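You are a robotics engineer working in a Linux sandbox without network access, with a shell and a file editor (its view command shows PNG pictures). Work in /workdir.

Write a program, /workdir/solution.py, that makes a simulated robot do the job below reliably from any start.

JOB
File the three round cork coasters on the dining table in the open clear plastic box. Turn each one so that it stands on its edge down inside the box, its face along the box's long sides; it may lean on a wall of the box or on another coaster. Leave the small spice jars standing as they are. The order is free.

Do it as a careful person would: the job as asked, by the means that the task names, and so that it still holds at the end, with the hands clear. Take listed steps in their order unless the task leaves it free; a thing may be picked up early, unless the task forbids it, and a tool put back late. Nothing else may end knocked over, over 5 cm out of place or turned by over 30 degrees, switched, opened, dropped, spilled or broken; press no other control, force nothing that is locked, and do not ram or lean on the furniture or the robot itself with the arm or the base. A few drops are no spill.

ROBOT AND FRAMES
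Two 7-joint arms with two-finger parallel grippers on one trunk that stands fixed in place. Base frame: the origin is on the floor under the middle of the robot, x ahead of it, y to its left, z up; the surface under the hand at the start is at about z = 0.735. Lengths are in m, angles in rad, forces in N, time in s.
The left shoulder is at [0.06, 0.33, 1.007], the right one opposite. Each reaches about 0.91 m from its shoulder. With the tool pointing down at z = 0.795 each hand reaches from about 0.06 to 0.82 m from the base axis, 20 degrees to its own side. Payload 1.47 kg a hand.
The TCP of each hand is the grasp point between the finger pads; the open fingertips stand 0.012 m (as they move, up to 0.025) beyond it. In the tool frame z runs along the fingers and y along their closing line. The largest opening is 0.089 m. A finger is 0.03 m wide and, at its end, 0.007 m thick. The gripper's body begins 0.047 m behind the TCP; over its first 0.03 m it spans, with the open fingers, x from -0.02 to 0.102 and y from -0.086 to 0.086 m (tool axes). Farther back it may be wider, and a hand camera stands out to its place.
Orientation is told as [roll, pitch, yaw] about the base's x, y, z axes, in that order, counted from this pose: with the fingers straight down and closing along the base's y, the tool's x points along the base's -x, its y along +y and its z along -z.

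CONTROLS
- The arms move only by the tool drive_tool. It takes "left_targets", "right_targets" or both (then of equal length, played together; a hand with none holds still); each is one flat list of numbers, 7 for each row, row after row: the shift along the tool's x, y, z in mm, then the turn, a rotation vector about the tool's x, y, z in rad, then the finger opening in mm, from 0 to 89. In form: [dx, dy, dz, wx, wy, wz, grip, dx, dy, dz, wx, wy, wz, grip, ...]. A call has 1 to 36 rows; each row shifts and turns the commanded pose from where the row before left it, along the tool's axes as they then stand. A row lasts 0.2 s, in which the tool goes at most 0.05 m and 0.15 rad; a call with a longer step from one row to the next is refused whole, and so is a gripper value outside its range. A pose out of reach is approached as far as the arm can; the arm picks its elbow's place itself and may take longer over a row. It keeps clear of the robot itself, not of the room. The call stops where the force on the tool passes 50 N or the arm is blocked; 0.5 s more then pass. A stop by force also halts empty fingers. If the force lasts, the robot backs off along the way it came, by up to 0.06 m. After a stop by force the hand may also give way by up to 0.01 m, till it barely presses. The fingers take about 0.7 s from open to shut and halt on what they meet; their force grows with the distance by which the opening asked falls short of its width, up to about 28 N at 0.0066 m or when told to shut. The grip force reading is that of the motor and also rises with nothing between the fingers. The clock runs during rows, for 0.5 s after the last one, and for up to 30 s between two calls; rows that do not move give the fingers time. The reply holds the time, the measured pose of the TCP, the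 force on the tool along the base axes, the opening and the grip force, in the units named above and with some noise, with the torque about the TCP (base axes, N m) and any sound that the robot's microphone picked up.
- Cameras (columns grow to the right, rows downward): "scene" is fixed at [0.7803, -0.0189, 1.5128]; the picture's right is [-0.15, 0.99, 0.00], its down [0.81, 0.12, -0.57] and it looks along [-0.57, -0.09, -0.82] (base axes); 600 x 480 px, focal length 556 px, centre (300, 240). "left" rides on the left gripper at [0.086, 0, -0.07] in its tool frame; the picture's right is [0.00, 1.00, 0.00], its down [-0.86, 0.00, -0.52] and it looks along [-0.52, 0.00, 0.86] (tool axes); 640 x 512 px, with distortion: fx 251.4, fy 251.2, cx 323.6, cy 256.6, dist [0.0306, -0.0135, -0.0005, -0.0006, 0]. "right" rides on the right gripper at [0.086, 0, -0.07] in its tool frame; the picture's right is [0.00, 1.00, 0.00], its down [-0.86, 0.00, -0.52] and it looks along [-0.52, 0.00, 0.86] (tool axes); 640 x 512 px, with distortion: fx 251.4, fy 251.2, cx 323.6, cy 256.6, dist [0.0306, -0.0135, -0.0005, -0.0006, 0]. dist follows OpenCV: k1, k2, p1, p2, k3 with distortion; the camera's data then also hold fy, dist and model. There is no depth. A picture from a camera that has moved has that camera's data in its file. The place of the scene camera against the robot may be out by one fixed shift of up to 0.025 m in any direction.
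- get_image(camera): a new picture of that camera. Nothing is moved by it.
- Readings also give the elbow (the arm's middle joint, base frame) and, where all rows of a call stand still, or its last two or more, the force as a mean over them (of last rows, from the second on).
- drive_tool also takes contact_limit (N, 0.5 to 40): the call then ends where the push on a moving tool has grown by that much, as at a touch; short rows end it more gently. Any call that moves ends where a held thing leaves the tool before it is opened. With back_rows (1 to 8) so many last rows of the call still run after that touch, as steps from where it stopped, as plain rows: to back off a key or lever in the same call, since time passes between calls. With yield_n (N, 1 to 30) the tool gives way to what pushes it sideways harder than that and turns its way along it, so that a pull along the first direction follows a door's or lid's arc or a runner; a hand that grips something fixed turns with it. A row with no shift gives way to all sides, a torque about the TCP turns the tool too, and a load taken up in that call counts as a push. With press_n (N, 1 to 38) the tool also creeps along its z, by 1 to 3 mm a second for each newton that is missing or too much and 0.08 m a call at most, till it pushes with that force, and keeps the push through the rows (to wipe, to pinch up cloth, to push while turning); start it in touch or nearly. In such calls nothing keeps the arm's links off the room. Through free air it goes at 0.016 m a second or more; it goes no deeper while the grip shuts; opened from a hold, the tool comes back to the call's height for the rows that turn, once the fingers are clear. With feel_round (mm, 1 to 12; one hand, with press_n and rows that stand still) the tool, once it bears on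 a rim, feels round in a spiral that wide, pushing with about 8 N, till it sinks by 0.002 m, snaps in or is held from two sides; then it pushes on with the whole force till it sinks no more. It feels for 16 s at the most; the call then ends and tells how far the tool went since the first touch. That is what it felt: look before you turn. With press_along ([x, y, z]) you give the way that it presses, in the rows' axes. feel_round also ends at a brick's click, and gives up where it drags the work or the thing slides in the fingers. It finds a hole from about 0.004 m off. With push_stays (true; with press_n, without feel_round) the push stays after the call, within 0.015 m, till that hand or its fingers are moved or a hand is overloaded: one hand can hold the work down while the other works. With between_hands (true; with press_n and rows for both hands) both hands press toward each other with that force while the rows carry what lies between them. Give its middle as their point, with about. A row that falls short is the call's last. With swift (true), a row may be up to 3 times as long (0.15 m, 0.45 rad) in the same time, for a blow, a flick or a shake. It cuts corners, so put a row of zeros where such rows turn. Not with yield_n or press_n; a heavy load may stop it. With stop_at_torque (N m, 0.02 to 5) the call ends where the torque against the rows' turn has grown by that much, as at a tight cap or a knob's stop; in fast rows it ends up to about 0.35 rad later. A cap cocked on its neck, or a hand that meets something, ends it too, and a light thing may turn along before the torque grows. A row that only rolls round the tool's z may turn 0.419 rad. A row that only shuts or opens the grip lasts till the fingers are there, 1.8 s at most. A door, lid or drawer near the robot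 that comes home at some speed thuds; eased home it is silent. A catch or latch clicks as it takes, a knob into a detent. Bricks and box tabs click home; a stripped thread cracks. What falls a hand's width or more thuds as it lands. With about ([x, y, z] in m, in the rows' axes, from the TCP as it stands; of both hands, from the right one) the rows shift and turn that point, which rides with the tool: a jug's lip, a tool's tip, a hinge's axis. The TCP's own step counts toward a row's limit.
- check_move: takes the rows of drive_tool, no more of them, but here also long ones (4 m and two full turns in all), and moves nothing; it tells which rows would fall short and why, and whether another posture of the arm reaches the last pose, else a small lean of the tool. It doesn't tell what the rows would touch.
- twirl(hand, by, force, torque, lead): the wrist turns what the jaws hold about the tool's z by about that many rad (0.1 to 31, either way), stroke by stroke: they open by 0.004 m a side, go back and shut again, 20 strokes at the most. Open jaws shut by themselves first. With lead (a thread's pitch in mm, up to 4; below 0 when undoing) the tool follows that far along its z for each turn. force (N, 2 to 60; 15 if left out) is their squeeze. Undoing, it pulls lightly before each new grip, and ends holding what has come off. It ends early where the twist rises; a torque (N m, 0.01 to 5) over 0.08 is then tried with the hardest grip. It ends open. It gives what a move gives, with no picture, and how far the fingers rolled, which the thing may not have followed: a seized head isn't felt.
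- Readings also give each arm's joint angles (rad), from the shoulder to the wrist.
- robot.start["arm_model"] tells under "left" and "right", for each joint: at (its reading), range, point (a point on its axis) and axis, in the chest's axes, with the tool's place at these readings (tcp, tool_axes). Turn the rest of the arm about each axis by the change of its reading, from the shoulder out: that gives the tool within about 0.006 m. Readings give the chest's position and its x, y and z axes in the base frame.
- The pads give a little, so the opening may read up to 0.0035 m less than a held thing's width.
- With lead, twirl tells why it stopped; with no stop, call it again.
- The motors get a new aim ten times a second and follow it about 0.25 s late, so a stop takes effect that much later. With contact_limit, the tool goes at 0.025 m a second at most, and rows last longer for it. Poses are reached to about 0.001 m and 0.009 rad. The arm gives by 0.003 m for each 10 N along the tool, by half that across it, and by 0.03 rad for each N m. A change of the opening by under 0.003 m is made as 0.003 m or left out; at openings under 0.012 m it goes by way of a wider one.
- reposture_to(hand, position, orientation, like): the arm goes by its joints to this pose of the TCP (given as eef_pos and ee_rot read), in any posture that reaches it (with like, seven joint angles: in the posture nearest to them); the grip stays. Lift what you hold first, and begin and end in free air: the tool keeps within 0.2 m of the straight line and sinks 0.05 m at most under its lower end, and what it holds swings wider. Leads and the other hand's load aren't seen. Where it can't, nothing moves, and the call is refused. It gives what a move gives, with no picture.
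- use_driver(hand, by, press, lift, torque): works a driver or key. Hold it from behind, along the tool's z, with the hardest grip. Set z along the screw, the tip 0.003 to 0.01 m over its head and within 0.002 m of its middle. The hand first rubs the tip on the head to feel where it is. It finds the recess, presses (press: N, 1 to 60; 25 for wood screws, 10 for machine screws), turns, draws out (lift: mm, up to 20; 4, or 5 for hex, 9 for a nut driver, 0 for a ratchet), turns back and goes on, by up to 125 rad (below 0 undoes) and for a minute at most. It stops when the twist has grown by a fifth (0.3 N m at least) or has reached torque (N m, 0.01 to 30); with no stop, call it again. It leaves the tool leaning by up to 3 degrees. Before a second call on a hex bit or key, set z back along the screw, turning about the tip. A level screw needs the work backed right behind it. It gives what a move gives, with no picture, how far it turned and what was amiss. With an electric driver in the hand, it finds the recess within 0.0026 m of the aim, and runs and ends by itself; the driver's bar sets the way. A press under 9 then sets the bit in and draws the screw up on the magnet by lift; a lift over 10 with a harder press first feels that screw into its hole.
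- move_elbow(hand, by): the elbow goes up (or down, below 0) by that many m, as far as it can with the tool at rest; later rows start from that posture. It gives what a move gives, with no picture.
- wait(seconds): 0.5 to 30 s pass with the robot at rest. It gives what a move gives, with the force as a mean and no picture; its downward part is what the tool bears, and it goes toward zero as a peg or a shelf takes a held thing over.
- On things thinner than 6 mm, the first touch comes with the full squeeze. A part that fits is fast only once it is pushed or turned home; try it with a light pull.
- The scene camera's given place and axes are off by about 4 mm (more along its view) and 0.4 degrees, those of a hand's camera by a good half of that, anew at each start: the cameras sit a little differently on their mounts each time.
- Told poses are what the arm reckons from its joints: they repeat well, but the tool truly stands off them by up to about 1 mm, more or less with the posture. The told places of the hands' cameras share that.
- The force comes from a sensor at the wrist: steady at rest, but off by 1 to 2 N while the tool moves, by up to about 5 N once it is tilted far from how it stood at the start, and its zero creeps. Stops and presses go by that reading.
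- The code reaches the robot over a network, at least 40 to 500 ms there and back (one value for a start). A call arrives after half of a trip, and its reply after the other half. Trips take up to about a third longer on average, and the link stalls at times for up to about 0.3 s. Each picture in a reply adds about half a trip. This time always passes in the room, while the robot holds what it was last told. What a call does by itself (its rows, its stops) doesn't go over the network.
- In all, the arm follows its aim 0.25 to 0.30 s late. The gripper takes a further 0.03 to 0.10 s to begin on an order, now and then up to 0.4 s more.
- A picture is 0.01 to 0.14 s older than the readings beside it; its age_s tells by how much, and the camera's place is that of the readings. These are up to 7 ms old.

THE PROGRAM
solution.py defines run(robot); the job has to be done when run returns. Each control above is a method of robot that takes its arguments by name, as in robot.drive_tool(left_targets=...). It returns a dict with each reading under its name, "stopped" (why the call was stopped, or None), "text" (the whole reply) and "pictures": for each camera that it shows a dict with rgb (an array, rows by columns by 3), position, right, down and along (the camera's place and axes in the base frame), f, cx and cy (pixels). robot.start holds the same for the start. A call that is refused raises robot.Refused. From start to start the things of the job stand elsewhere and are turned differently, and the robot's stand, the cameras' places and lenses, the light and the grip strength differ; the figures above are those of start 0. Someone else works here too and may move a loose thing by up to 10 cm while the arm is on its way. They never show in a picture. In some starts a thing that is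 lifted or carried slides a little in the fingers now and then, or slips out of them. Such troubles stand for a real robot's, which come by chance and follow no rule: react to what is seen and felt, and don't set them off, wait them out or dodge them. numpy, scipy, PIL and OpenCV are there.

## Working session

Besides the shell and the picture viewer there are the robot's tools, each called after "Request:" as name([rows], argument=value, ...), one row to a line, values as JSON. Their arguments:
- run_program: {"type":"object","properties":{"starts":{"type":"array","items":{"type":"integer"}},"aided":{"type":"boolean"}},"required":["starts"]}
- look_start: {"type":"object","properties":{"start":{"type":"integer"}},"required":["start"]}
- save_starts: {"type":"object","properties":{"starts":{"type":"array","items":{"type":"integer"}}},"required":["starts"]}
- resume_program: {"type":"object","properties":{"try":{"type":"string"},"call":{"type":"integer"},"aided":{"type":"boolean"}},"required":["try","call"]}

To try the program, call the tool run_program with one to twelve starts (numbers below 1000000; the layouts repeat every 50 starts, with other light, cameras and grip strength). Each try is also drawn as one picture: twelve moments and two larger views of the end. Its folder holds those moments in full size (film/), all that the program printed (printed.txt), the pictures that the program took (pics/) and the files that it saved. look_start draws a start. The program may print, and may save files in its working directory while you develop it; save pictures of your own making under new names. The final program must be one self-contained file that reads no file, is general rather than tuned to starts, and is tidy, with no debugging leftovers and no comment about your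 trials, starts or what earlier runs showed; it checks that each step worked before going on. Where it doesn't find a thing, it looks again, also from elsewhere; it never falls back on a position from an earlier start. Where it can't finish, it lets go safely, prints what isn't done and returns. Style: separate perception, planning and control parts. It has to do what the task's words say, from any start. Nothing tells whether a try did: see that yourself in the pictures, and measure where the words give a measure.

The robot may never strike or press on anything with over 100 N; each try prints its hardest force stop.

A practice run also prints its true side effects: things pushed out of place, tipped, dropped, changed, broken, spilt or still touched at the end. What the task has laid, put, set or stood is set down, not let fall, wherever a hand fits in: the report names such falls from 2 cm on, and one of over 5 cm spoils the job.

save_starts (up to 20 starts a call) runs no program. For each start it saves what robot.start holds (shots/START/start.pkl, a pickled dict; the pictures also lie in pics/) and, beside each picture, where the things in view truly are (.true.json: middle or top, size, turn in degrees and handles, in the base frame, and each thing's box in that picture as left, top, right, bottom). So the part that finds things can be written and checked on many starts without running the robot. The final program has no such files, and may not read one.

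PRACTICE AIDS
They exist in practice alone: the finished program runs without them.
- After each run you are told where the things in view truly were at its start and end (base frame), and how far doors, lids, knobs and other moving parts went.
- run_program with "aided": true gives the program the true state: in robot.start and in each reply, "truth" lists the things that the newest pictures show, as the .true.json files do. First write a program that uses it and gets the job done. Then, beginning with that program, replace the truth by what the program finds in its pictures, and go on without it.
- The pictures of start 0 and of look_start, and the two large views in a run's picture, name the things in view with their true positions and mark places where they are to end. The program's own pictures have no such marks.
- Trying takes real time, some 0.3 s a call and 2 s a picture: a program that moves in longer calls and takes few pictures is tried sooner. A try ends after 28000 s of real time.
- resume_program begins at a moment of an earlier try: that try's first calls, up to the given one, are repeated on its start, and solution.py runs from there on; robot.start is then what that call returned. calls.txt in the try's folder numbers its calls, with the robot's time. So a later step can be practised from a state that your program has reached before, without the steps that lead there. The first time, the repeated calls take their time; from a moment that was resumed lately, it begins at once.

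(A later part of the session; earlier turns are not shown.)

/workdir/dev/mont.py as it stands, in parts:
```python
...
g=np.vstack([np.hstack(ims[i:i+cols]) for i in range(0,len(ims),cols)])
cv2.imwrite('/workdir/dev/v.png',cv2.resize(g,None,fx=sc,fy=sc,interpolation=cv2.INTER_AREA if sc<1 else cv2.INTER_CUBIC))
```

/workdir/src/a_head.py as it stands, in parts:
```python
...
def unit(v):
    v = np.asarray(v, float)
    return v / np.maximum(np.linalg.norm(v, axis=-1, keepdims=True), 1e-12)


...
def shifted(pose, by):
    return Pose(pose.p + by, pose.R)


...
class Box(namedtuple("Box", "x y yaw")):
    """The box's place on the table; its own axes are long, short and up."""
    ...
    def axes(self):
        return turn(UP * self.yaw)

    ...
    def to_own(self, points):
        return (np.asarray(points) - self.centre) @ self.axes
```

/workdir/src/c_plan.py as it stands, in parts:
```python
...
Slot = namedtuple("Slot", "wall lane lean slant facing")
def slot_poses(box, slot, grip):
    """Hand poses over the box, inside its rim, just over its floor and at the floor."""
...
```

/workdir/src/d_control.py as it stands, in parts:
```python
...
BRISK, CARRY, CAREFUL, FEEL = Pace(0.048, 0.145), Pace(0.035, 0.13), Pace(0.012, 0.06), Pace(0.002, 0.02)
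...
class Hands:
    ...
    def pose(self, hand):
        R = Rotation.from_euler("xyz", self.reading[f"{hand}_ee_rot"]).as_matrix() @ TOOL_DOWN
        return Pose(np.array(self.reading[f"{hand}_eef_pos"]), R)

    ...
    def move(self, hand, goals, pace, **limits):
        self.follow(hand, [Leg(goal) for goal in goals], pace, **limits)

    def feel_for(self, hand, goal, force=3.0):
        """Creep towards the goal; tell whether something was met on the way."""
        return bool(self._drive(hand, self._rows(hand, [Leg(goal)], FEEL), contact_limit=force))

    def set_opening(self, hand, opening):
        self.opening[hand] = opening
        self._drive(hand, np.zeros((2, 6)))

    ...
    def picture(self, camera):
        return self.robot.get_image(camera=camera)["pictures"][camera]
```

Request:
run_program(starts=[0,1], aided=true)

```text
start 0: the program ran to its end; ended at 130 s after 73 calls; force stops 0; side effects: none; picture: runs/005_start0/film.png
truly, at the start (base frame, m): cork coaster middle [0.37, -0.05, 0.834], turned 90.0 degrees; food box top [0.513, -0.037, 0.739], turned -62.0 degrees; cork coaster middle [0.45, 0.13, 0.834], turned 90.0 degrees; cork coaster middle [0.45, -0.25, 0.834], turned 90.0 degrees; spice jar middle [0.45, 0.13, 0.781], turned 90.0 degrees; spice jar middle [0.45, -0.25, 0.781], turned 90.0 degrees; autumn mug middle [0.588, -0.539, 0.788], turned -130.0 degrees; food box middle [0.513, -0.037, 0.765], turned -62.0 degrees; spice jar middle [0.37, -0.05, 0.781], turned 90.0 degrees; plastic box lid middle [0.625, -0.675, 0.988], turned 130.0 degrees; round trivet middle [0.772, -0.189, 0.739], turned 90.0 degrees
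truly, at the end (base frame, m): cork coaster middle [0.491, -0.05, 0.779], turned -169.0 degrees; food box top [0.512, -0.038, 0.739], turned -62.0 degrees; cork coaster middle [0.54, -0.027, 0.782], turned -25.0 degrees; cork coaster middle [0.495, -0.044, 0.779], turned -16.0 degrees; lid middle [0.45, -0.25, 0.823], turned 90.0 degrees; spice jar middle [0.45, -0.25, 0.781], turned 90.0 degrees; plastic box lid middle [0.625, -0.675, 0.988], turned 130.0 degrees; autumn mug middle [0.588, -0.539, 0.788], turned -130.0 degrees; lid middle [0.45, 0.13, 0.823], turned 90.0 degrees; spice jar middle [0.45, 0.13, 0.781], turned 90.0 degrees; plastic tub middle [0.445, -0.76, 0.805], turned 90.0 degrees; oilcloth clip middle [0.232, -0.63, 0.723], turned 90.0 degrees; lid middle [0.37, -0.05, 0.823], turned 90.0 degrees
left [0.45  0.13  0.834] az -67 cost 1.40
width 0.006 27.3
  slot [1.    0.024 0.209 0.    1.   ] grip [-0.0019 -0.0001  0.0501]
  met True stopped in row 12 (left hand): the force on the tool changed by as much as was asked; the commanded pose now lies on the row's line, as far along as the tool got [-0.0004 -0.     -0.0003]
  placed [0.0026 0.0326 0.785 ] -38.0 77 [0.722, 0.847] box [ 0.514 -0.037 -1.082] -62.0
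left [ 0.37  -0.05   0.834] az -81 cost 2.16
width 0.006 26.7
  slot [-1.     0.024  0.209  0.    -1.   ] grip [-0.0008  0.0002  0.0491]
  met True stopped in row 11 (left hand): the force on the tool changed by as much as was asked; the commanded pose now lies on the row's line, as far along as the tool got [ 0.0002 -0.0003  0.0005]
  placed [ 5.00e-04 -3.31e-02  7.85e-01] 173.0 77 [0.731, 0.838] box [ 0.512 -0.038 -1.082] -62.0
right [ 0.45  -0.25   0.834] az 57 cost 2.15
width 0.006 27.1
  slot [-1.     0.013  0.14   0.209 -1.   ] grip [0.0009 0.0008 0.0497]
  met True stopped in row 4 (right hand): the force on the tool changed by as much as was asked; the commanded pose now lies on the row's line, as far along as the tool got [-0.0011 -0.0015  0.0153]
  placed [-0.0037 -0.0241  0.783 ] -26.0 112 [0.723, 0.843] box [ 0.512 -0.038 -1.082] -62.0
FINAL [([0.001, -0.024, 0.779], 57, np.float64(73.0)), ([0.003, 0.03, 0.782], 67, np.float64(37.0)), ([-0.003, -0.018, 0.779], 123, np.float64(46.0))]

start 1: the program ran to its end; ended at 144 s after 75 calls; force stops 0; side effects: none; picture: runs/005_start1/film.png
truly, at the start (base frame, m): cork coaster middle [0.37, 0.0, 0.834], turned 90.0 degrees; food box top [0.68, 0.119, 0.739], turned 164.0 degrees; cork coaster middle [0.45, 0.18, 0.834], turned 90.0 degrees; cork coaster middle [0.45, -0.2, 0.834], turned 90.0 degrees; spice jar middle [0.45, 0.18, 0.781], turned 90.0 degrees; spice jar middle [0.45, -0.2, 0.781], turned 90.0 degrees; spice jar middle [0.37, 0.0, 0.781], turned 90.0 degrees; food box middle [0.68, 0.119, 0.765], turned 164.0 degrees; autumn mug middle [0.588, -0.489, 0.788], turned -130.0 degrees; round trivet middle [0.772, -0.139, 0.739], turned 90.0 degrees
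truly, at the end (base frame, m): cork coaster middle [0.672, 0.1, 0.777], turned -144.0 degrees; food box top [0.681, 0.12, 0.739], turned 164.0 degrees; cork coaster middle [0.688, 0.15, 0.784], turned 133.0 degrees; cork coaster middle [0.673, 0.107, 0.778], turned 15.0 degrees; plastic box lid middle [0.625, -0.625, 0.988], turned 130.0 degrees; lid middle [0.45, -0.2, 0.823], turned 90.0 degrees; lid middle [0.45, 0.18, 0.823], turned 90.0 degrees; autumn mug middle [0.588, -0.489, 0.788], turned -130.0 degrees; spice jar middle [0.45, -0.2, 0.781], turned 90.0 degrees; spice jar middle [0.45, 0.18, 0.781], turned 90.0 degrees; plastic tub middle [0.445, -0.71, 0.805], turned 90.0 degrees; steel roasting pan middle [0.71, -0.725, 0.937], turned 130.0 degrees
left [0.45  0.18  0.834] az -66 cost 1.45
width 0.0059 27.4
  slot [-1.     0.024  0.209  0.     1.   ] grip [-0.0002 -0.0006  0.0504]
  met True stopped in row 13 (left hand): the force on the tool changed by as much as was asked; the commanded pose now lies on the row's line, as far along as the tool got [ 0.0005 -0.0012  0.0001]
  placed [ 0.0021 -0.0327  0.784 ] 139.0 104 [0.722, 0.847] box [0.68  0.121 2.862] 164.0
left [0.37  0.    0.834] az -82 cost 2.34
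width 0.0059 27.2
  slot [1.    0.024 0.209 0.209 1.   ] grip [ 0.0011 -0.      0.0495]
  met True stopped in row 12 (left hand): the force on the tool changed by as much as was asked; the commanded pose now lies on the row's line, as far along as the tool got [0.0009 0.0009 0.0008]
  placed [0.002  0.0328 0.785 ] -165.0 76 [0.725, 0.845] box [0.681 0.12  2.862] 164.0
right [ 0.45  -0.2    0.834] az 63 cost 2.44
width 0.0059 27.4
  slot [1.    0.011 0.14  0.209 1.   ] grip [-0.0009 -0.0009  0.0499]
  met True stopped in row 13 (right hand): the force on the tool changed by as much as was asked; the commanded pose now lies on the row's line, as far along as the tool got [0.0001 0.     0.0002]
  placed [0.0041 0.0147 0.778 ] 15.0 126 [0.722, 0.833] box [0.681 0.12  2.862] 164.0
FINAL [([0.003, 0.022, 0.777], 54, np.float64(52.0)), ([0.002, -0.031, 0.784], 108, np.float64(149.0)), ([0.004, 0.015, 0.778], 126, np.float64(31.0))]
```

```bash
cd /workdir; cat > dev/hist.py <<'E'
import pickle,sys,numpy as np
for run in sys.argv[1:]:
    log=pickle.load(open(run+'/log.pkl','rb')); clock=0; prev=None; box=None
    print(run)
    for i,(n,k,r,tag) in enumerate(log):
        clock=r.get('clock',clock); T=r.get('truth') or []
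        b=[t for t in T if t['name']=='food box' and 'centre' in t]
        if b: box=b[0]
        a=np.radians(box['yaw']); R=np.array([[np.cos(a),np.sin(a)],[-np.sin(a),np.cos(a)]])
        out=[]
        for t in T:
            if t['name']=='cork coaster' and t['centre'][2]<.83:
                o=R@(np.array(t['centre'][:2])-box['centre'][:2]); out.append((round(o[1]*1000),round(o[0]*1000),round(t['centre'][2]*1000),abs(90-t['tilt'])))
        out.sort()
        if out and out!=prev: print(i,n,clock,out,box['centre'][:2],r.get('stopped') or '')
        prev=out
E
python3 dev/hist.py runs/005_start0 runs/005_start1 | cut -c1-150; grep -E "REFUSED|like" runs/005_start0/trace.txt
```

```text
runs/005_start0
22 drive_tool 42.6 [(37, 0, 803, 12)] [0.513, -0.037] 
24 drive_tool 45.9 [(32, -1, 785, 12)] [0.514, -0.037] stopped in row 12 (left hand): the force on the tool changed by as much as was asked; the comma
25 drive_tool 47.2 [(33, 3, 785, 13)] [0.514, -0.037] 
43 drive_tool 84.5 [(-36, -1, 802, 12), (33, 3, 784, 13)] [0.512, -0.038] 
44 get_image 84.5 [(-36, -1, 802, 12), (33, 3, 784, 14)] [0.512, -0.038] 
45 drive_tool 87.6 [(-32, 0, 785, 12), (32, 3, 784, 14)] [0.512, -0.038] stopped in row 11 (left hand): the force on the tool changed by as much as wa
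46 drive_tool 88.9 [(-33, 1, 785, 13), (32, 3, 784, 15)] [0.512, -0.038] 
63 drive_tool 120.4 [(-33, 1, 785, 13), (-21, 0, 803, 8), (32, 3, 784, 15)] [0.512, -0.038] 
65 drive_tool 122.1 [(-33, 1, 785, 13), (-21, 0, 800, 8), (32, 3, 784, 15)] [0.512, -0.038] stopped in row 4 (right hand): the force on the tool chang
66 drive_tool 123.4 [(-32, 0, 784, 16), (-21, -3, 785, 9), (31, 3, 784, 16)] [0.512, -0.038] 
67 drive_tool 125.0 [(-32, 0, 784, 18), (-25, -3, 784, 18), (31, 3, 784, 17)] [0.512, -0.038] 
68 drive_tool 126.5 [(-30, 0, 783, 21), (-24, -4, 783, 21), (31, 3, 783, 19)] [0.512, -0.038] 
69 get_image 126.5 [(-30, 0, 783, 22), (-24, -4, 783, 22), (31, 3, 783, 19)] [0.512, -0.038] 
70 drive_tool 128.0 [(-28, 0, 781, 27), (-21, -3, 781, 27), (30, 3, 783, 21)] [0.512, -0.038] 
71 reposture_to 129.7 [(-24, 1, 779, 32), (-18, -3, 779, 32), (29, 3, 782, 23)] [0.512, -0.038] 
72 get_image 129.7 [(-24, 1, 779, 32), (-18, -3, 779, 32), (30, 3, 782, 23)] [0.512, -0.038] 
73 get_image 129.7 [(-24, 1, 779, 33), (-18, -3, 779, 33), (30, 3, 782, 23)] [0.512, -0.038] 
runs/005_start1
23 drive_tool 49.3 [(-37, -1, 803, 12)] [0.68, 0.121] 
25 drive_tool 52.8 [(-32, -1, 785, 12)] [0.68, 0.121] stopped in row 13 (left hand): the force on the tool changed by as much as was asked; the comman
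26 drive_tool 54.2 [(-33, 2, 784, 14)] [0.68, 0.121] 
44 drive_tool 91.8 [(-32, 2, 784, 14), (37, 1, 802, 12)] [0.68, 0.12] 
46 drive_tool 95.1 [(-32, 2, 784, 14), (32, 1, 785, 12)] [0.681, 0.12] stopped in row 12 (left hand): the force on the tool changed by as much as was 
47 drive_tool 96.5 [(-32, 2, 784, 15), (33, 2, 785, 14)] [0.681, 0.12] 
65 drive_tool 131.7 [(-32, 2, 784, 15), (21, -1, 803, 8), (33, 2, 785, 14)] [0.681, 0.12] 
66 get_image 131.7 [(-32, 2, 784, 15), (20, 0, 803, 8), (33, 2, 785, 14)] [0.681, 0.12] 
67 drive_tool 135.3 [(-32, 2, 784, 16), (18, 0, 786, 8), (31, 3, 784, 18)] [0.681, 0.12] stopped in row 13 (right hand): the force on the tool changed
68 drive_tool 136.6 [(-31, 2, 784, 17), (9, 2, 783, 23), (23, 4, 778, 35)] [0.681, 0.12] 
69 drive_tool 138.4 [(-31, 2, 784, 18), (15, 4, 778, 36), (22, 3, 777, 36)] [0.681, 0.12] 
   like [0.13 0.02 0.02 1.82 0.18 1.28 1.67] True gap 0.134 minz 0.993
   like [-0.44 -0.28  0.02  2.07  0.28  1.49  1.1 ] True gap 0.193 minz 1.041
   like [0.13 0.02 0.02 1.82 0.18 1.28 1.67] True gap 0.15 minz 1.006
   like [-0.44 -0.28  0.02  2.07  0.28  1.49  1.1 ] True gap 0.182 minz 1.04
   like [-0.44 -0.28  0.02  2.07  0.28  1.49  1.1 ] True gap 0.102 minz 0.956
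   like [-0.44 -0.28  0.02  2.07  0.28  1.49  1.1 ] True gap 0.098 minz 0.955
   like [-0.44 -0.28  0.02  2.07  0.28  1.49  1.1 ] True gap 0.101 minz 0.958
```

```bash
cd /workdir; cat > dev/lm.py <<'E'
import sys,cv2,numpy as np,pickle
# usage: lm.py run cols scale call...   (montage of logged pictures)
log=pickle.load(open(sys.argv[1]+'/log.pkl','rb')); cols=int(sys.argv[2]); sc=float(sys.argv[3]); ims=[]
idx=[i for i,e in enumerate(log) if e[2]['pictures']]
sel=[idx[int(a)] if a.startswith('-') else int(a) for a in sys.argv[4:]] or idx
for i in sel:
    for cam,p in log[i][2]['pictures'].items():
        im=cv2.imdecode(p['rgb'],1); c=np.zeros((512,640,3),np.uint8); c[:im.shape[0],:im.shape[1]]=im
        cv2.putText(c,f'{i} {cam} {log[i][3][-30:]}',(5,500),0,.7,(0,255,255),2); ims.append(c)
while len(ims)%cols: ims.append(np.zeros_like(ims[0]))
g=np.vstack([np.hstack(ims[i:i+cols]) for i in range(0,len(ims),cols)])
cv2.imwrite('/workdir/dev/v.png',cv2.resize(g,None,fx=sc,fy=sc,interpolation=cv2.INTER_AREA if sc<1 else cv2.INTER_CUBIC))
E
python3 dev/lm.py runs/005_start0 4 0.7 -16 -15 -14 -13 -12 -11 -10 -9 -8 -7 -6 -5 -4 -3 -2 -1
```

```text
(no output)
```

View /workdir/dev/v.png

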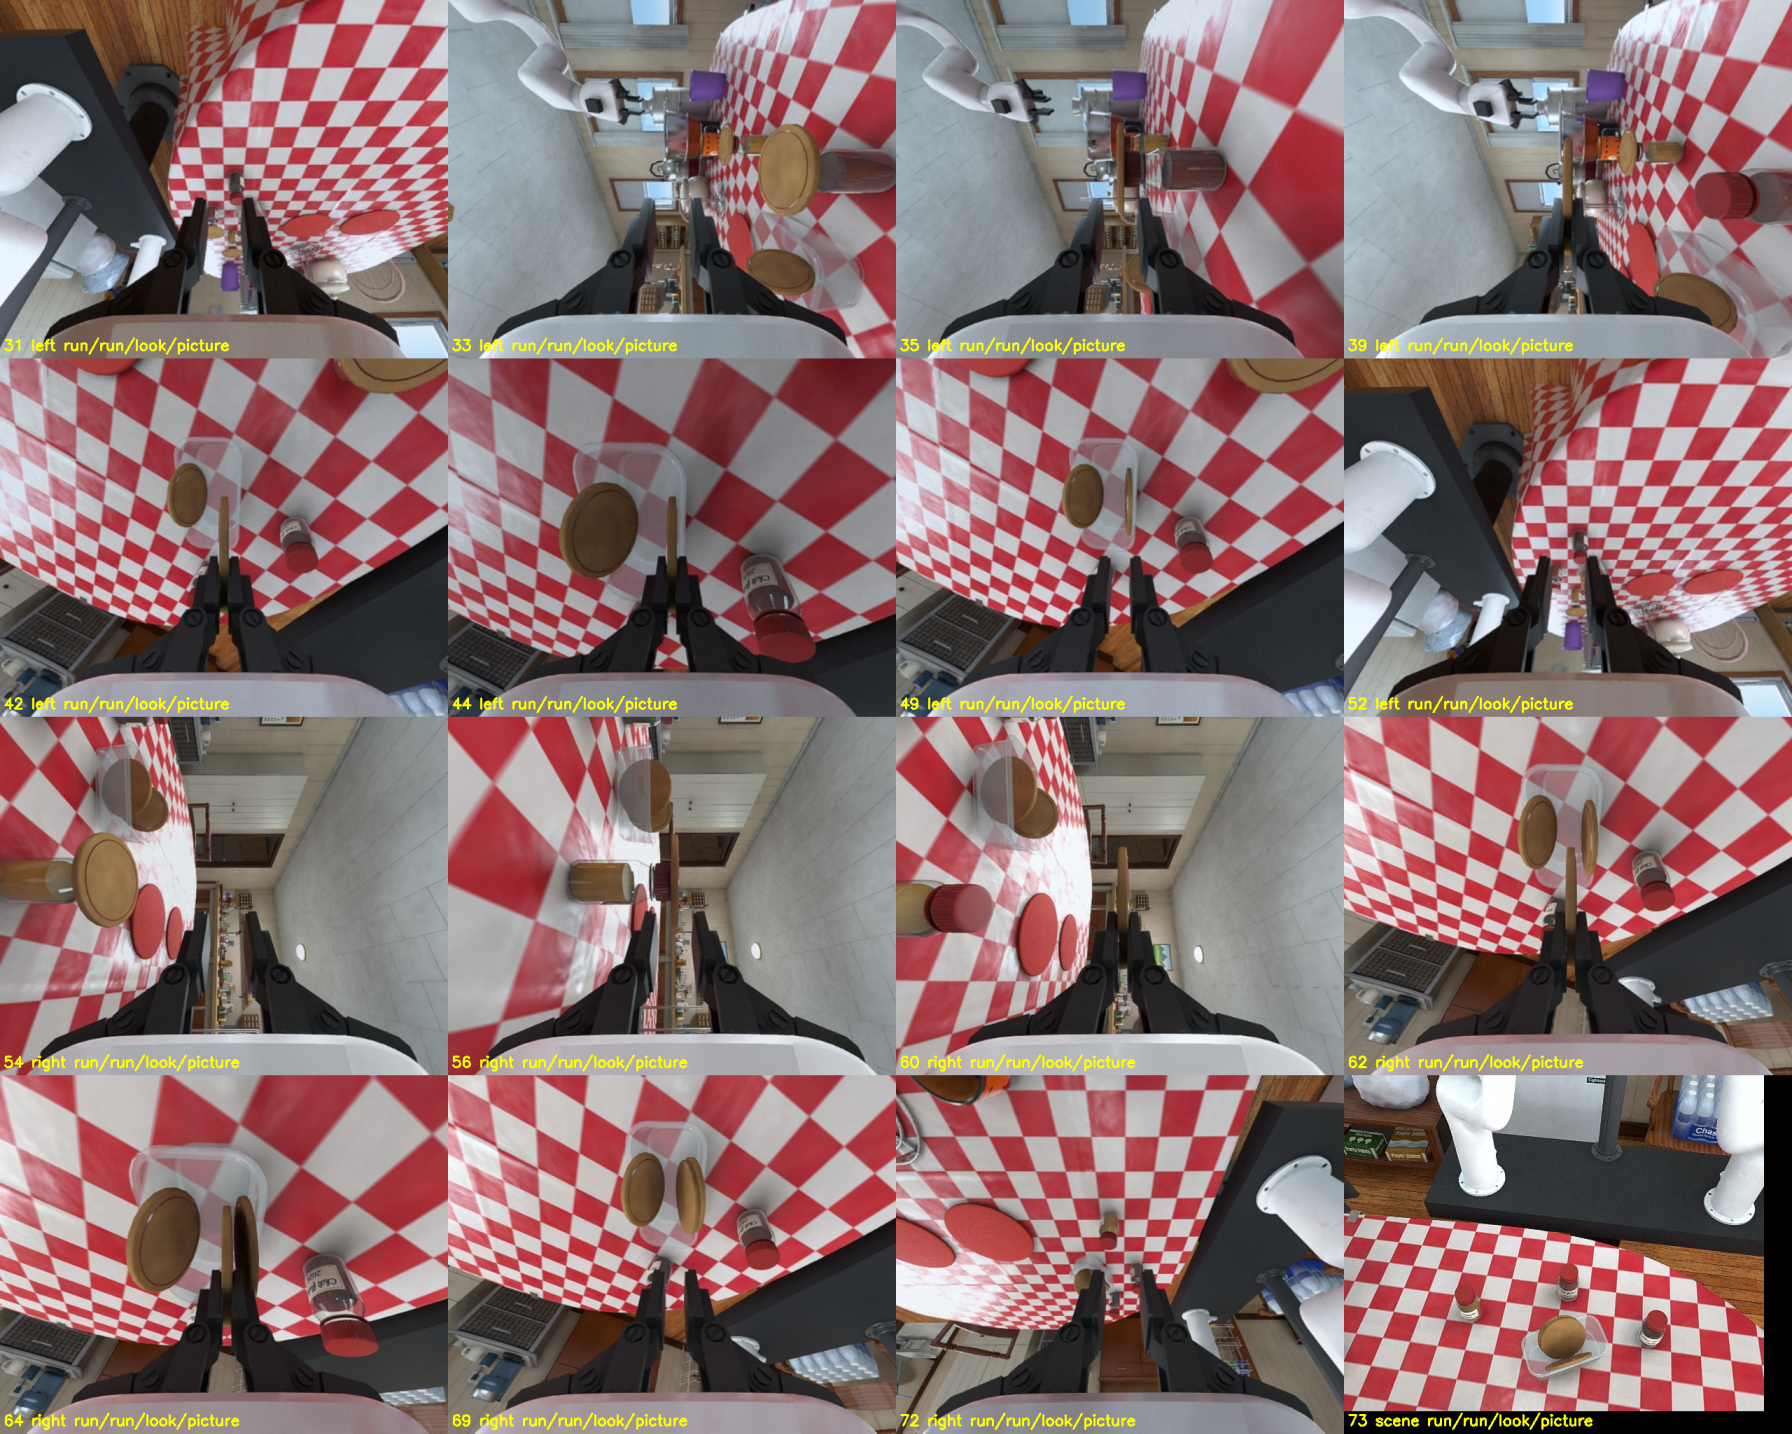

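```bash
cd /workdir; sed -n '59,66p' runs/005_start0/calls.txt; cat > dev/exp_place.py <<'E'
def show(r,box,label):
    out=[]
    for t in r.get('truth') or []:
        if t['name']=='food box' and 'centre' in t: box=Box(*t['centre'][:2],np.radians(t['yaw']))
    for t in r.get('truth') or []:
        if t['name']=='cork coaster' and t['centre'][2]<.83:
            o=box.to_own(t['centre']); out.append((round(o[1]*1000),round(o[0]*1000),round(o[2]*1000),abs(90-t['tilt'])))
    print(label,r.get('clock'),sorted(out),np.round(box,3))
    return box
def place(robot,H,h,box,slot,along=0,opening=.011,waits=(1,1,1,2,2,3,5,5,10,20)):
    grip=np.array([0,0,.050])
    over,inside,low,at=[shifted(p,box.axes[:,0]*along) for p in slot_poses(box,slot,grip)]
    H.move(h,[over],CARRY); H.move(h,[inside,low],CAREFUL); show(H.reading,box,'low')
    met=H.feel_for(h,shifted(at,unit(at.p-low.p)*.006)); show(H.reading,box,'met %s'%(H.pose(h).p-at.p).round(4))
    H.set_opening(h,opening); show(H.reading,box,'open')
    H.move(h,[shifted(H.pose(h),-at.R[:,2]*.035)],CAREFUL); show(H.reading,box,'out'); H.move(h,[over],CARRY); show(H.reading,box,'over')
    for w in waits: box=show(robot.wait(seconds=w),box,'wait')
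    H.picture(h)
E
cat > dev/e.py <<'E'
def run(robot):
    H=Hands(robot); H.opening={'left':.024,'right':0}; H.picture('right')
    box=show(robot.wait(seconds=1),Box(.512,-.038,-1.082),'w'); show(robot.wait(seconds=10),box,'w')
    place(robot,H,'right',box,Slot(-1,.007,np.radians(7),.209,-1))
E
cat src/a_head.py src/c_plan.py src/d_control.py dev/exp_place.py dev/e.py > solution.py
```

```text
59 109.0 s drive_tool
60 109.1 s get_image
61 116.7 s drive_tool
62 116.9 s get_image
63 120.4 s drive_tool
64 120.6 s get_image
65 122.1 s drive_tool
66 123.4 s drive_tool
```

Request:
resume_program(try="005_start0", call=61, aided=true)

```text
start 0: the program ran to its end; ended at 198 s after 20 calls; force stops 0; side effects: none; picture: runs/006_start0/film.png
truly, at the start (base frame, m): cork coaster middle [0.37, -0.05, 0.834], turned 90.0 degrees; food box top [0.513, -0.037, 0.739], turned -62.0 degrees; cork coaster middle [0.45, 0.13, 0.834], turned 90.0 degrees; cork coaster middle [0.45, -0.25, 0.834], turned 90.0 degrees; spice jar middle [0.45, 0.13, 0.781], turned 90.0 degrees; spice jar middle [0.45, -0.25, 0.781], turned 90.0 degrees; autumn mug middle [0.588, -0.539, 0.788], turned -130.0 degrees; food box middle [0.513, -0.037, 0.765], turned -62.0 degrees; spice jar middle [0.37, -0.05, 0.781], turned 90.0 degrees; plastic box lid middle [0.625, -0.675, 0.988], turned 130.0 degrees; round trivet middle [0.772, -0.189, 0.739], turned 90.0 degrees
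truly, at the end (base frame, m): cork coaster middle [0.496, -0.047, 0.776], turned -166.0 degrees; food box top [0.512, -0.038, 0.739], turned -62.0 degrees; cork coaster middle [0.543, -0.026, 0.785], turned -40.0 degrees; cork coaster middle [0.502, -0.041, 0.776], turned -11.0 degrees; lid middle [0.37, -0.05, 0.823], turned 90.0 degrees; food box middle [0.512, -0.038, 0.765], turned -62.0 degrees; spice jar middle [0.37, -0.05, 0.781], turned 90.0 degrees; lid middle [0.45, 0.13, 0.823], turned 90.0 degrees; lid middle [0.45, -0.25, 0.823], turned 90.0 degrees; spice jar middle [0.45, 0.13, 0.781], turned 90.0 degrees; spice jar middle [0.45, -0.25, 0.781], turned 90.0 degrees; round trivet middle [0.772, -0.189, 0.739], turned 90.0 degrees
w 118.6 [(-33, 1, 785, 13), (32, 3, 784, 15)] [ 0.512 -0.038 -1.082]
w 129.2 [(-33, 1, 785, 13), (32, 3, 784, 15)] [ 0.512 -0.038 -1.082]
low 133.6 [(-33, 1, 785, 13), (-15, 1, 802, 7), (32, 3, 784, 15)] [ 0.512 -0.038 -1.082]
met [ 0.0001 -0.0003  0.0007] 136.5 [(-33, 0, 785, 13), (-13, 1, 786, 7), (32, 3, 784, 15)] [ 0.512 -0.038 -1.082]
open 137.8 [(-30, 0, 783, 21), (-14, -3, 785, 8), (31, 3, 784, 16)] [ 0.512 -0.038 -1.082]
out 139.5 [(-19, 0, 776, 39), (-11, -3, 776, 39), (32, 3, 785, 13)] [ 0.512 -0.038 -1.082]
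over 141.0 [(-18, 0, 776, 40), (-10, -2, 776, 40), (33, 4, 785, 12)] [ 0.512 -0.038 -1.082]
wait 142.6 [(-18, 0, 776, 40), (-10, -2, 776, 40), (33, 4, 785, 12)] [ 0.512 -0.038 -1.082]
wait 144.2 [(-18, 0, 776, 40), (-10, -2, 776, 40), (33, 4, 785, 12)] [ 0.512 -0.038 -1.082]
wait 145.9 [(-18, 0, 776, 40), (-10, -2, 776, 40), (33, 4, 785, 12)] [ 0.512 -0.038 -1.082]
wait 148.5 [(-18, 0, 776, 40), (-10, -2, 776, 40), (33, 4, 785, 12)] [ 0.512 -0.038 -1.082]
wait 151.1 [(-18, 0, 776, 40), (-10, -2, 776, 40), (33, 4, 785, 12)] [ 0.512 -0.038 -1.082]
wait 154.8 [(-18, 0, 776, 40), (-10, -2, 776, 40), (33, 4, 785, 12)] [ 0.512 -0.038 -1.082]
wait 160.4 [(-18, 0, 776, 40), (-10, -2, 776, 40), (33, 4, 785, 12)] [ 0.512 -0.038 -1.082]
wait 166.1 [(-18, 0, 776, 40), (-10, -2, 776, 40), (33, 4, 785, 12)] [ 0.512 -0.038 -1.082]
wait 176.7 [(-18, 0, 776, 40), (-10, -2, 776, 40), (33, 4, 785, 12)] [ 0.512 -0.038 -1.082]
wait 197.3 [(-18, 0, 776, 40), (-10, -2, 776, 40), (33, 4, 785, 12)] [ 0.512 -0.038 -1.082]
```

```bash
cd /workdir; sed -n '18,23p' runs/005_start0/calls.txt; cat > dev/e.py <<'E'
def run(robot):
    h='left'; H=Hands(robot); H.opening={'left':0,'right':.024}; H.picture(h)
    box=show(robot.wait(seconds=1),Box(.513,-.037,-1.082),'w'); grip=np.array([-.001,0,.050])
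    for deg in (16,20,25,30,35):
        th=np.radians(deg); lane=.0400-.003/np.cos(th)-.057*np.tan(th)
        over,inside,low,at=slot_poses(box,Slot(1,lane,th,0,1),grip)
        H.move(h,[inside,low],CAREFUL)
        H.feel_for(h,shifted(at,unit(at.p-low.p)*.006)); show(H.reading,box,'%d met %s'%(deg,(H.pose(h).p-at.p).round(4)))
        H.set_opening(h,.016); show(H.reading,box,'open')
        for w in (1,3,8): box=show(robot.wait(seconds=w),box,'wait')
        H.set_opening(h,0); print(H.reading[h+'_width']); H.move(h,[inside],CAREFUL)
E
cat src/a_head.py src/c_plan.py src/d_control.py dev/exp_place.py dev/e.py > solution.py
```

```text
18 33.1 s drive_tool
19 33.2 s get_image
20 39.0 s drive_tool
21 39.1 s get_image
22 42.6 s drive_tool
23 42.8 s get_image
```

Request:
resume_program(try="005_start0", call=20, aided=true)

```text
start 0: the program ran to its end; ended at 158 s after 42 calls; force stops 0; side effects: none; picture: runs/007_start0/film.png
truly, at the start (base frame, m): cork coaster middle [0.37, -0.05, 0.834], turned 90.0 degrees; food box top [0.513, -0.037, 0.739], turned -62.0 degrees; cork coaster middle [0.45, 0.13, 0.834], turned 90.0 degrees; cork coaster middle [0.45, -0.25, 0.834], turned 90.0 degrees; spice jar middle [0.45, 0.13, 0.781], turned 90.0 degrees; spice jar middle [0.45, -0.25, 0.781], turned 90.0 degrees; autumn mug middle [0.588, -0.539, 0.788], turned -130.0 degrees; food box middle [0.513, -0.037, 0.765], turned -62.0 degrees; spice jar middle [0.37, -0.05, 0.781], turned 90.0 degrees; plastic box lid middle [0.625, -0.675, 0.988], turned 130.0 degrees; round trivet middle [0.772, -0.189, 0.739], turned 90.0 degrees
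truly, at the end (base frame, m): cork coaster middle [0.37, -0.05, 0.834], turned 90.0 degrees; food box top [0.511, -0.038, 0.739], turned -62.0 degrees; cork coaster middle [0.515, -0.039, 0.77], turned -6.0 degrees; cork coaster middle [0.45, -0.25, 0.834], turned 90.0 degrees; food box middle [0.511, -0.038, 0.765], turned -62.0 degrees; lid middle [0.45, 0.13, 0.823], turned 90.0 degrees; spice jar middle [0.45, 0.13, 0.781], turned 90.0 degrees; spice jar middle [0.37, -0.05, 0.781], turned 90.0 degrees; spice jar middle [0.45, -0.25, 0.781], turned 90.0 degrees; round trivet middle [0.772, -0.189, 0.739], turned 90.0 degrees; autumn mug middle [0.588, -0.539, 0.788], turned -130.0 degrees; plastic tub middle [0.445, -0.76, 0.805], turned 90.0 degrees; oilcloth clip middle [0.232, -0.63, 0.723], turned 90.0 degrees
w 40.8 [] [ 0.513 -0.037 -1.082]
16 met [-0.0004  0.0001  0.0002] 47.2 [(31, 1, 784, 16)] [ 0.514 -0.037 -1.082]
open 48.4 [(31, 1, 784, 18)] [ 0.514 -0.037 -1.082]
wait 50.1 [(31, 1, 784, 18)] [ 0.514 -0.037 -1.082]
wait 53.7 [(31, 1, 784, 18)] [ 0.514 -0.037 -1.082]
wait 62.4 [(31, 1, 784, 18)] [ 0.514 -0.037 -1.082]
0.006
20 met [-0.0004 -0.0003  0.0003] 69.9 [(29, 2, 783, 20)] [ 0.515 -0.036 -1.082]
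open 71.2 [(29, 2, 783, 22)] [ 0.515 -0.036 -1.082]
wait 72.8 [(28, 2, 782, 26)] [ 0.515 -0.036 -1.082]
wait 76.5 [(25, 3, 780, 30)] [ 0.515 -0.036 -1.082]
wait 85.1 [(25, 3, 780, 30)] [ 0.515 -0.036 -1.082]
0.006
25 met [0.0015 0.0009 0.0038] 92.9 [(27, 3, 782, 25)] [ 0.517 -0.035 -1.082]
open 94.2 [(26, 2, 780, 29)] [ 0.517 -0.035 -1.082]
wait 96.0 [(20, 3, 777, 36)] [ 0.517 -0.035 -1.082]
wait 99.6 [(10, 3, 773, 46)] [ 0.517 -0.035 -1.082]
wait 108.2 [(8, 3, 772, 47)] [ 0.517 -0.035 -1.082]
0.0
30 met [-0.0011 -0.001  -0.0023] 116.4 [(3, 3, 770, 50)] [ 0.515 -0.036 -1.082]
open 117.6 [(3, 3, 770, 50)] [ 0.514 -0.037 -1.082]
wait 119.3 [(3, 3, 770, 50)] [ 0.514 -0.037 -1.082]
wait 122.9 [(3, 3, 770, 50)] [ 0.514 -0.037 -1.082]
wait 131.6 [(3, 3, 770, 50)] [ 0.514 -0.037 -1.082]
0.0
35 met [0.0001 0.0004 0.0009] 139.4 [(3, 3, 770, 50)] [ 0.512 -0.038 -1.082]
open 140.6 [(3, 3, 770, 50)] [ 0.511 -0.038 -1.082]
wait 142.3 [(3, 3, 770, 50)] [ 0.511 -0.038 -1.082]
wait 145.9 [(3, 3, 770, 50)] [ 0.511 -0.038 -1.082]
wait 154.6 [(3, 3, 770, 50)] [ 0.511 -0.038 -1.082]
0.0
```

```bash
cd /workdir; cat > dev/e.py <<'E'
def run(robot):
    h='left'; H=Hands(robot); H.opening={'left':0,'right':.024}; H.picture(h)
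    box=show(robot.wait(seconds=1),Box(.513,-.037,-1.082),'w'); grip=np.array([-.001,0,.050])
    for lane,deg,slant in ((.020,0,0),(.020,0,.06),(.020,0,.12),(.020,2,0),(.022,-2,0),(.026,9,0),(.028,8,0),(.030,7,0),(.032,6,0)):
        th=np.radians(deg)
        over,inside,low,at=slot_poses(box,Slot(1,lane,th,slant,1),grip)
        H.move(h,[inside,low],CAREFUL)
        H.feel_for(h,shifted(at,unit(at.p-low.p)*.006)); show(H.reading,box,'%s met %s'%((lane,deg,slant),(H.pose(h).p-at.p).round(4)))
        H.set_opening(h,.024); show(H.reading,box,'   open')
        for w in (4,): box=show(robot.wait(seconds=w),box,'   wait')
        H.set_opening(h,0); H.move(h,[inside],CAREFUL)
        P=H.pose(h); t=min((t for t in H.reading['truth'] if t['name']=='cork coaster'),key=lambda t:np.linalg.norm(t['centre']-P.p))
        grip=P.R.T@(t['centre']-P.p); print('   grip',grip.round(4)); grip[1]=0
E
cat src/a_head.py src/c_plan.py src/d_control.py dev/exp_place.py dev/e.py > solution.py
```

```text
(no output)
```

Request:
resume_program(try="005_start0", call=20, aided=true)

```text
start 0: the program ran to its end; ended at 170 s after 56 calls; force stops 0; side effects: coaster is still touched; picture: runs/008_start0/film.png
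truly, at the start (base frame, m): cork coaster middle [0.37, -0.05, 0.834], turned 90.0 degrees; food box top [0.513, -0.037, 0.739], turned -62.0 degrees; cork coaster middle [0.45, 0.13, 0.834], turned 90.0 degrees; cork coaster middle [0.45, -0.25, 0.834], turned 90.0 degrees; spice jar middle [0.45, 0.13, 0.781], turned 90.0 degrees; spice jar middle [0.45, -0.25, 0.781], turned 90.0 degrees; autumn mug middle [0.588, -0.539, 0.788], turned -130.0 degrees; food box middle [0.513, -0.037, 0.765], turned -62.0 degrees; spice jar middle [0.37, -0.05, 0.781], turned 90.0 degrees; plastic box lid middle [0.625, -0.675, 0.988], turned 130.0 degrees; round trivet middle [0.772, -0.189, 0.739], turned 90.0 degrees
truly, at the end (base frame, m): cork coaster middle [0.37, -0.05, 0.834], turned 90.0 degrees; food box top [0.519, -0.034, 0.739], turned -62.0 degrees; cork coaster middle [0.545, -0.022, 0.826], turned -50.0 degrees; cork coaster middle [0.45, -0.25, 0.834], turned 90.0 degrees; food box middle [0.519, -0.034, 0.765], turned -62.0 degrees; lid middle [0.45, 0.13, 0.823], turned 90.0 degrees; spice jar middle [0.45, 0.13, 0.781], turned 90.0 degrees; spice jar middle [0.37, -0.05, 0.781], turned 90.0 degrees; spice jar middle [0.45, -0.25, 0.781], turned 90.0 degrees; round trivet middle [0.772, -0.189, 0.739], turned 90.0 degrees; autumn mug middle [0.588, -0.539, 0.788], turned -130.0 degrees; plastic tub middle [0.445, -0.76, 0.805], turned 90.0 degrees; oilcloth clip middle [0.232, -0.63, 0.723], turned 90.0 degrees
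w 40.8 [] [ 0.513 -0.037 -1.082]
(0.02, 0, 0) met [-0.0003  0.0005 -0.0002] 47.6 [(19, 0, 786, 0)] [ 0.513 -0.037 -1.082]
   open 48.9 [(14, 11, 786, 5)] [ 0.513 -0.037 -1.082]
   wait 53.5 [(14, 11, 786, 5)] [ 0.513 -0.037 -1.082]
   grip [-0.0125 -0.0015  0.0499]
(0.02, 0, 0.06) met [-0.0002  0.0005 -0.0005] 62.1 [(19, 0, 786, 0)] [ 0.513 -0.037 -1.082]
   open 63.6 [(15, 4, 785, 6)] [ 0.513 -0.037 -1.082]
   wait 68.2 [(15, 4, 785, 6)] [ 0.513 -0.037 -1.082]
   grip [-0.0175 -0.0005  0.0494]
(0.02, 0, 0.12) met [ 0.0002 -0.      0.0001] 76.4 [(19, 0, 786, 0)] [ 0.513 -0.037 -1.082]
   open 77.7 [(15, -17, 785, 5)] [ 0.513 -0.037 -1.082]
   wait 82.3 [(15, -17, 785, 5)] [ 0.513 -0.037 -1.082]
   grip [-0.0004 -0.001   0.0521]
(0.02, 2, 0) met [ 0.0003  0.0007 -0.0002] 90.7 [(22, -1, 786, 2)] [ 0.513 -0.037 -1.082]
   open 92.0 [(26, 5, 785, 7)] [ 0.513 -0.037 -1.082]
   wait 96.6 [(26, 5, 785, 7)] [ 0.513 -0.037 -1.082]
   grip [-0.0052 -0.0007  0.0527]
(0.022, -2, 0) met [ 0.0011 -0.0006 -0.0005] 104.8 [(20, 1, 785, 2)] [ 0.514 -0.037 -1.082]
   open 106.0 [(20, -1, 786, 1)] [ 0.514 -0.037 -1.082]
   wait 110.7 [(20, -1, 786, 1)] [ 0.514 -0.037 -1.082]
   grip [-0.0045 -0.0005  0.0523]
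(0.026, 9, 0) met [-0.0001 -0.0003  0.    ] 119.2 [(32, 0, 785, 9)] [ 0.514 -0.037 -1.082]
   open 120.5 [(33, 2, 785, 11)] [ 0.514 -0.037 -1.082]
   wait 125.1 [(33, 2, 785, 11)] [ 0.514 -0.037 -1.082]
   grip [-0.0053 -0.0004  0.0521]
(0.028, 8, 0) met [-0.0001  0.0006  0.    ] 132.7 [(33, -1, 785, 8)] [ 0.515 -0.037 -1.082]
   open 134.2 [(33, -1, 785, 9)] [ 0.515 -0.037 -1.082]
   wait 138.8 [(33, -1, 785, 9)] [ 0.515 -0.037 -1.082]
   grip [-0.0052 -0.0003  0.0524]
(0.03, 7, 0) met [-0.0003  0.0006 -0.    ] 146.6 [(33, -1, 785, 7)] [ 0.517 -0.036 -1.082]
   open 147.9 [(33, -1, 785, 8)] [ 0.517 -0.036 -1.082]
   wait 152.5 [(33, -1, 785, 8)] [ 0.517 -0.036 -1.082]
   grip [-0.0057 -0.0012  0.0527]
(0.032, 6, 0) met [-0.      0.0002 -0.0006] 160.4 [(34, 1, 785, 6)] [ 0.519 -0.034 -1.082]
   open 161.7 [(34, 1, 785, 7)] [ 0.519 -0.034 -1.082]
   wait 166.3 [(34, 1, 785, 7)] [ 0.519 -0.034 -1.082]
   grip [-0.0056 -0.0009  0.0529]
```

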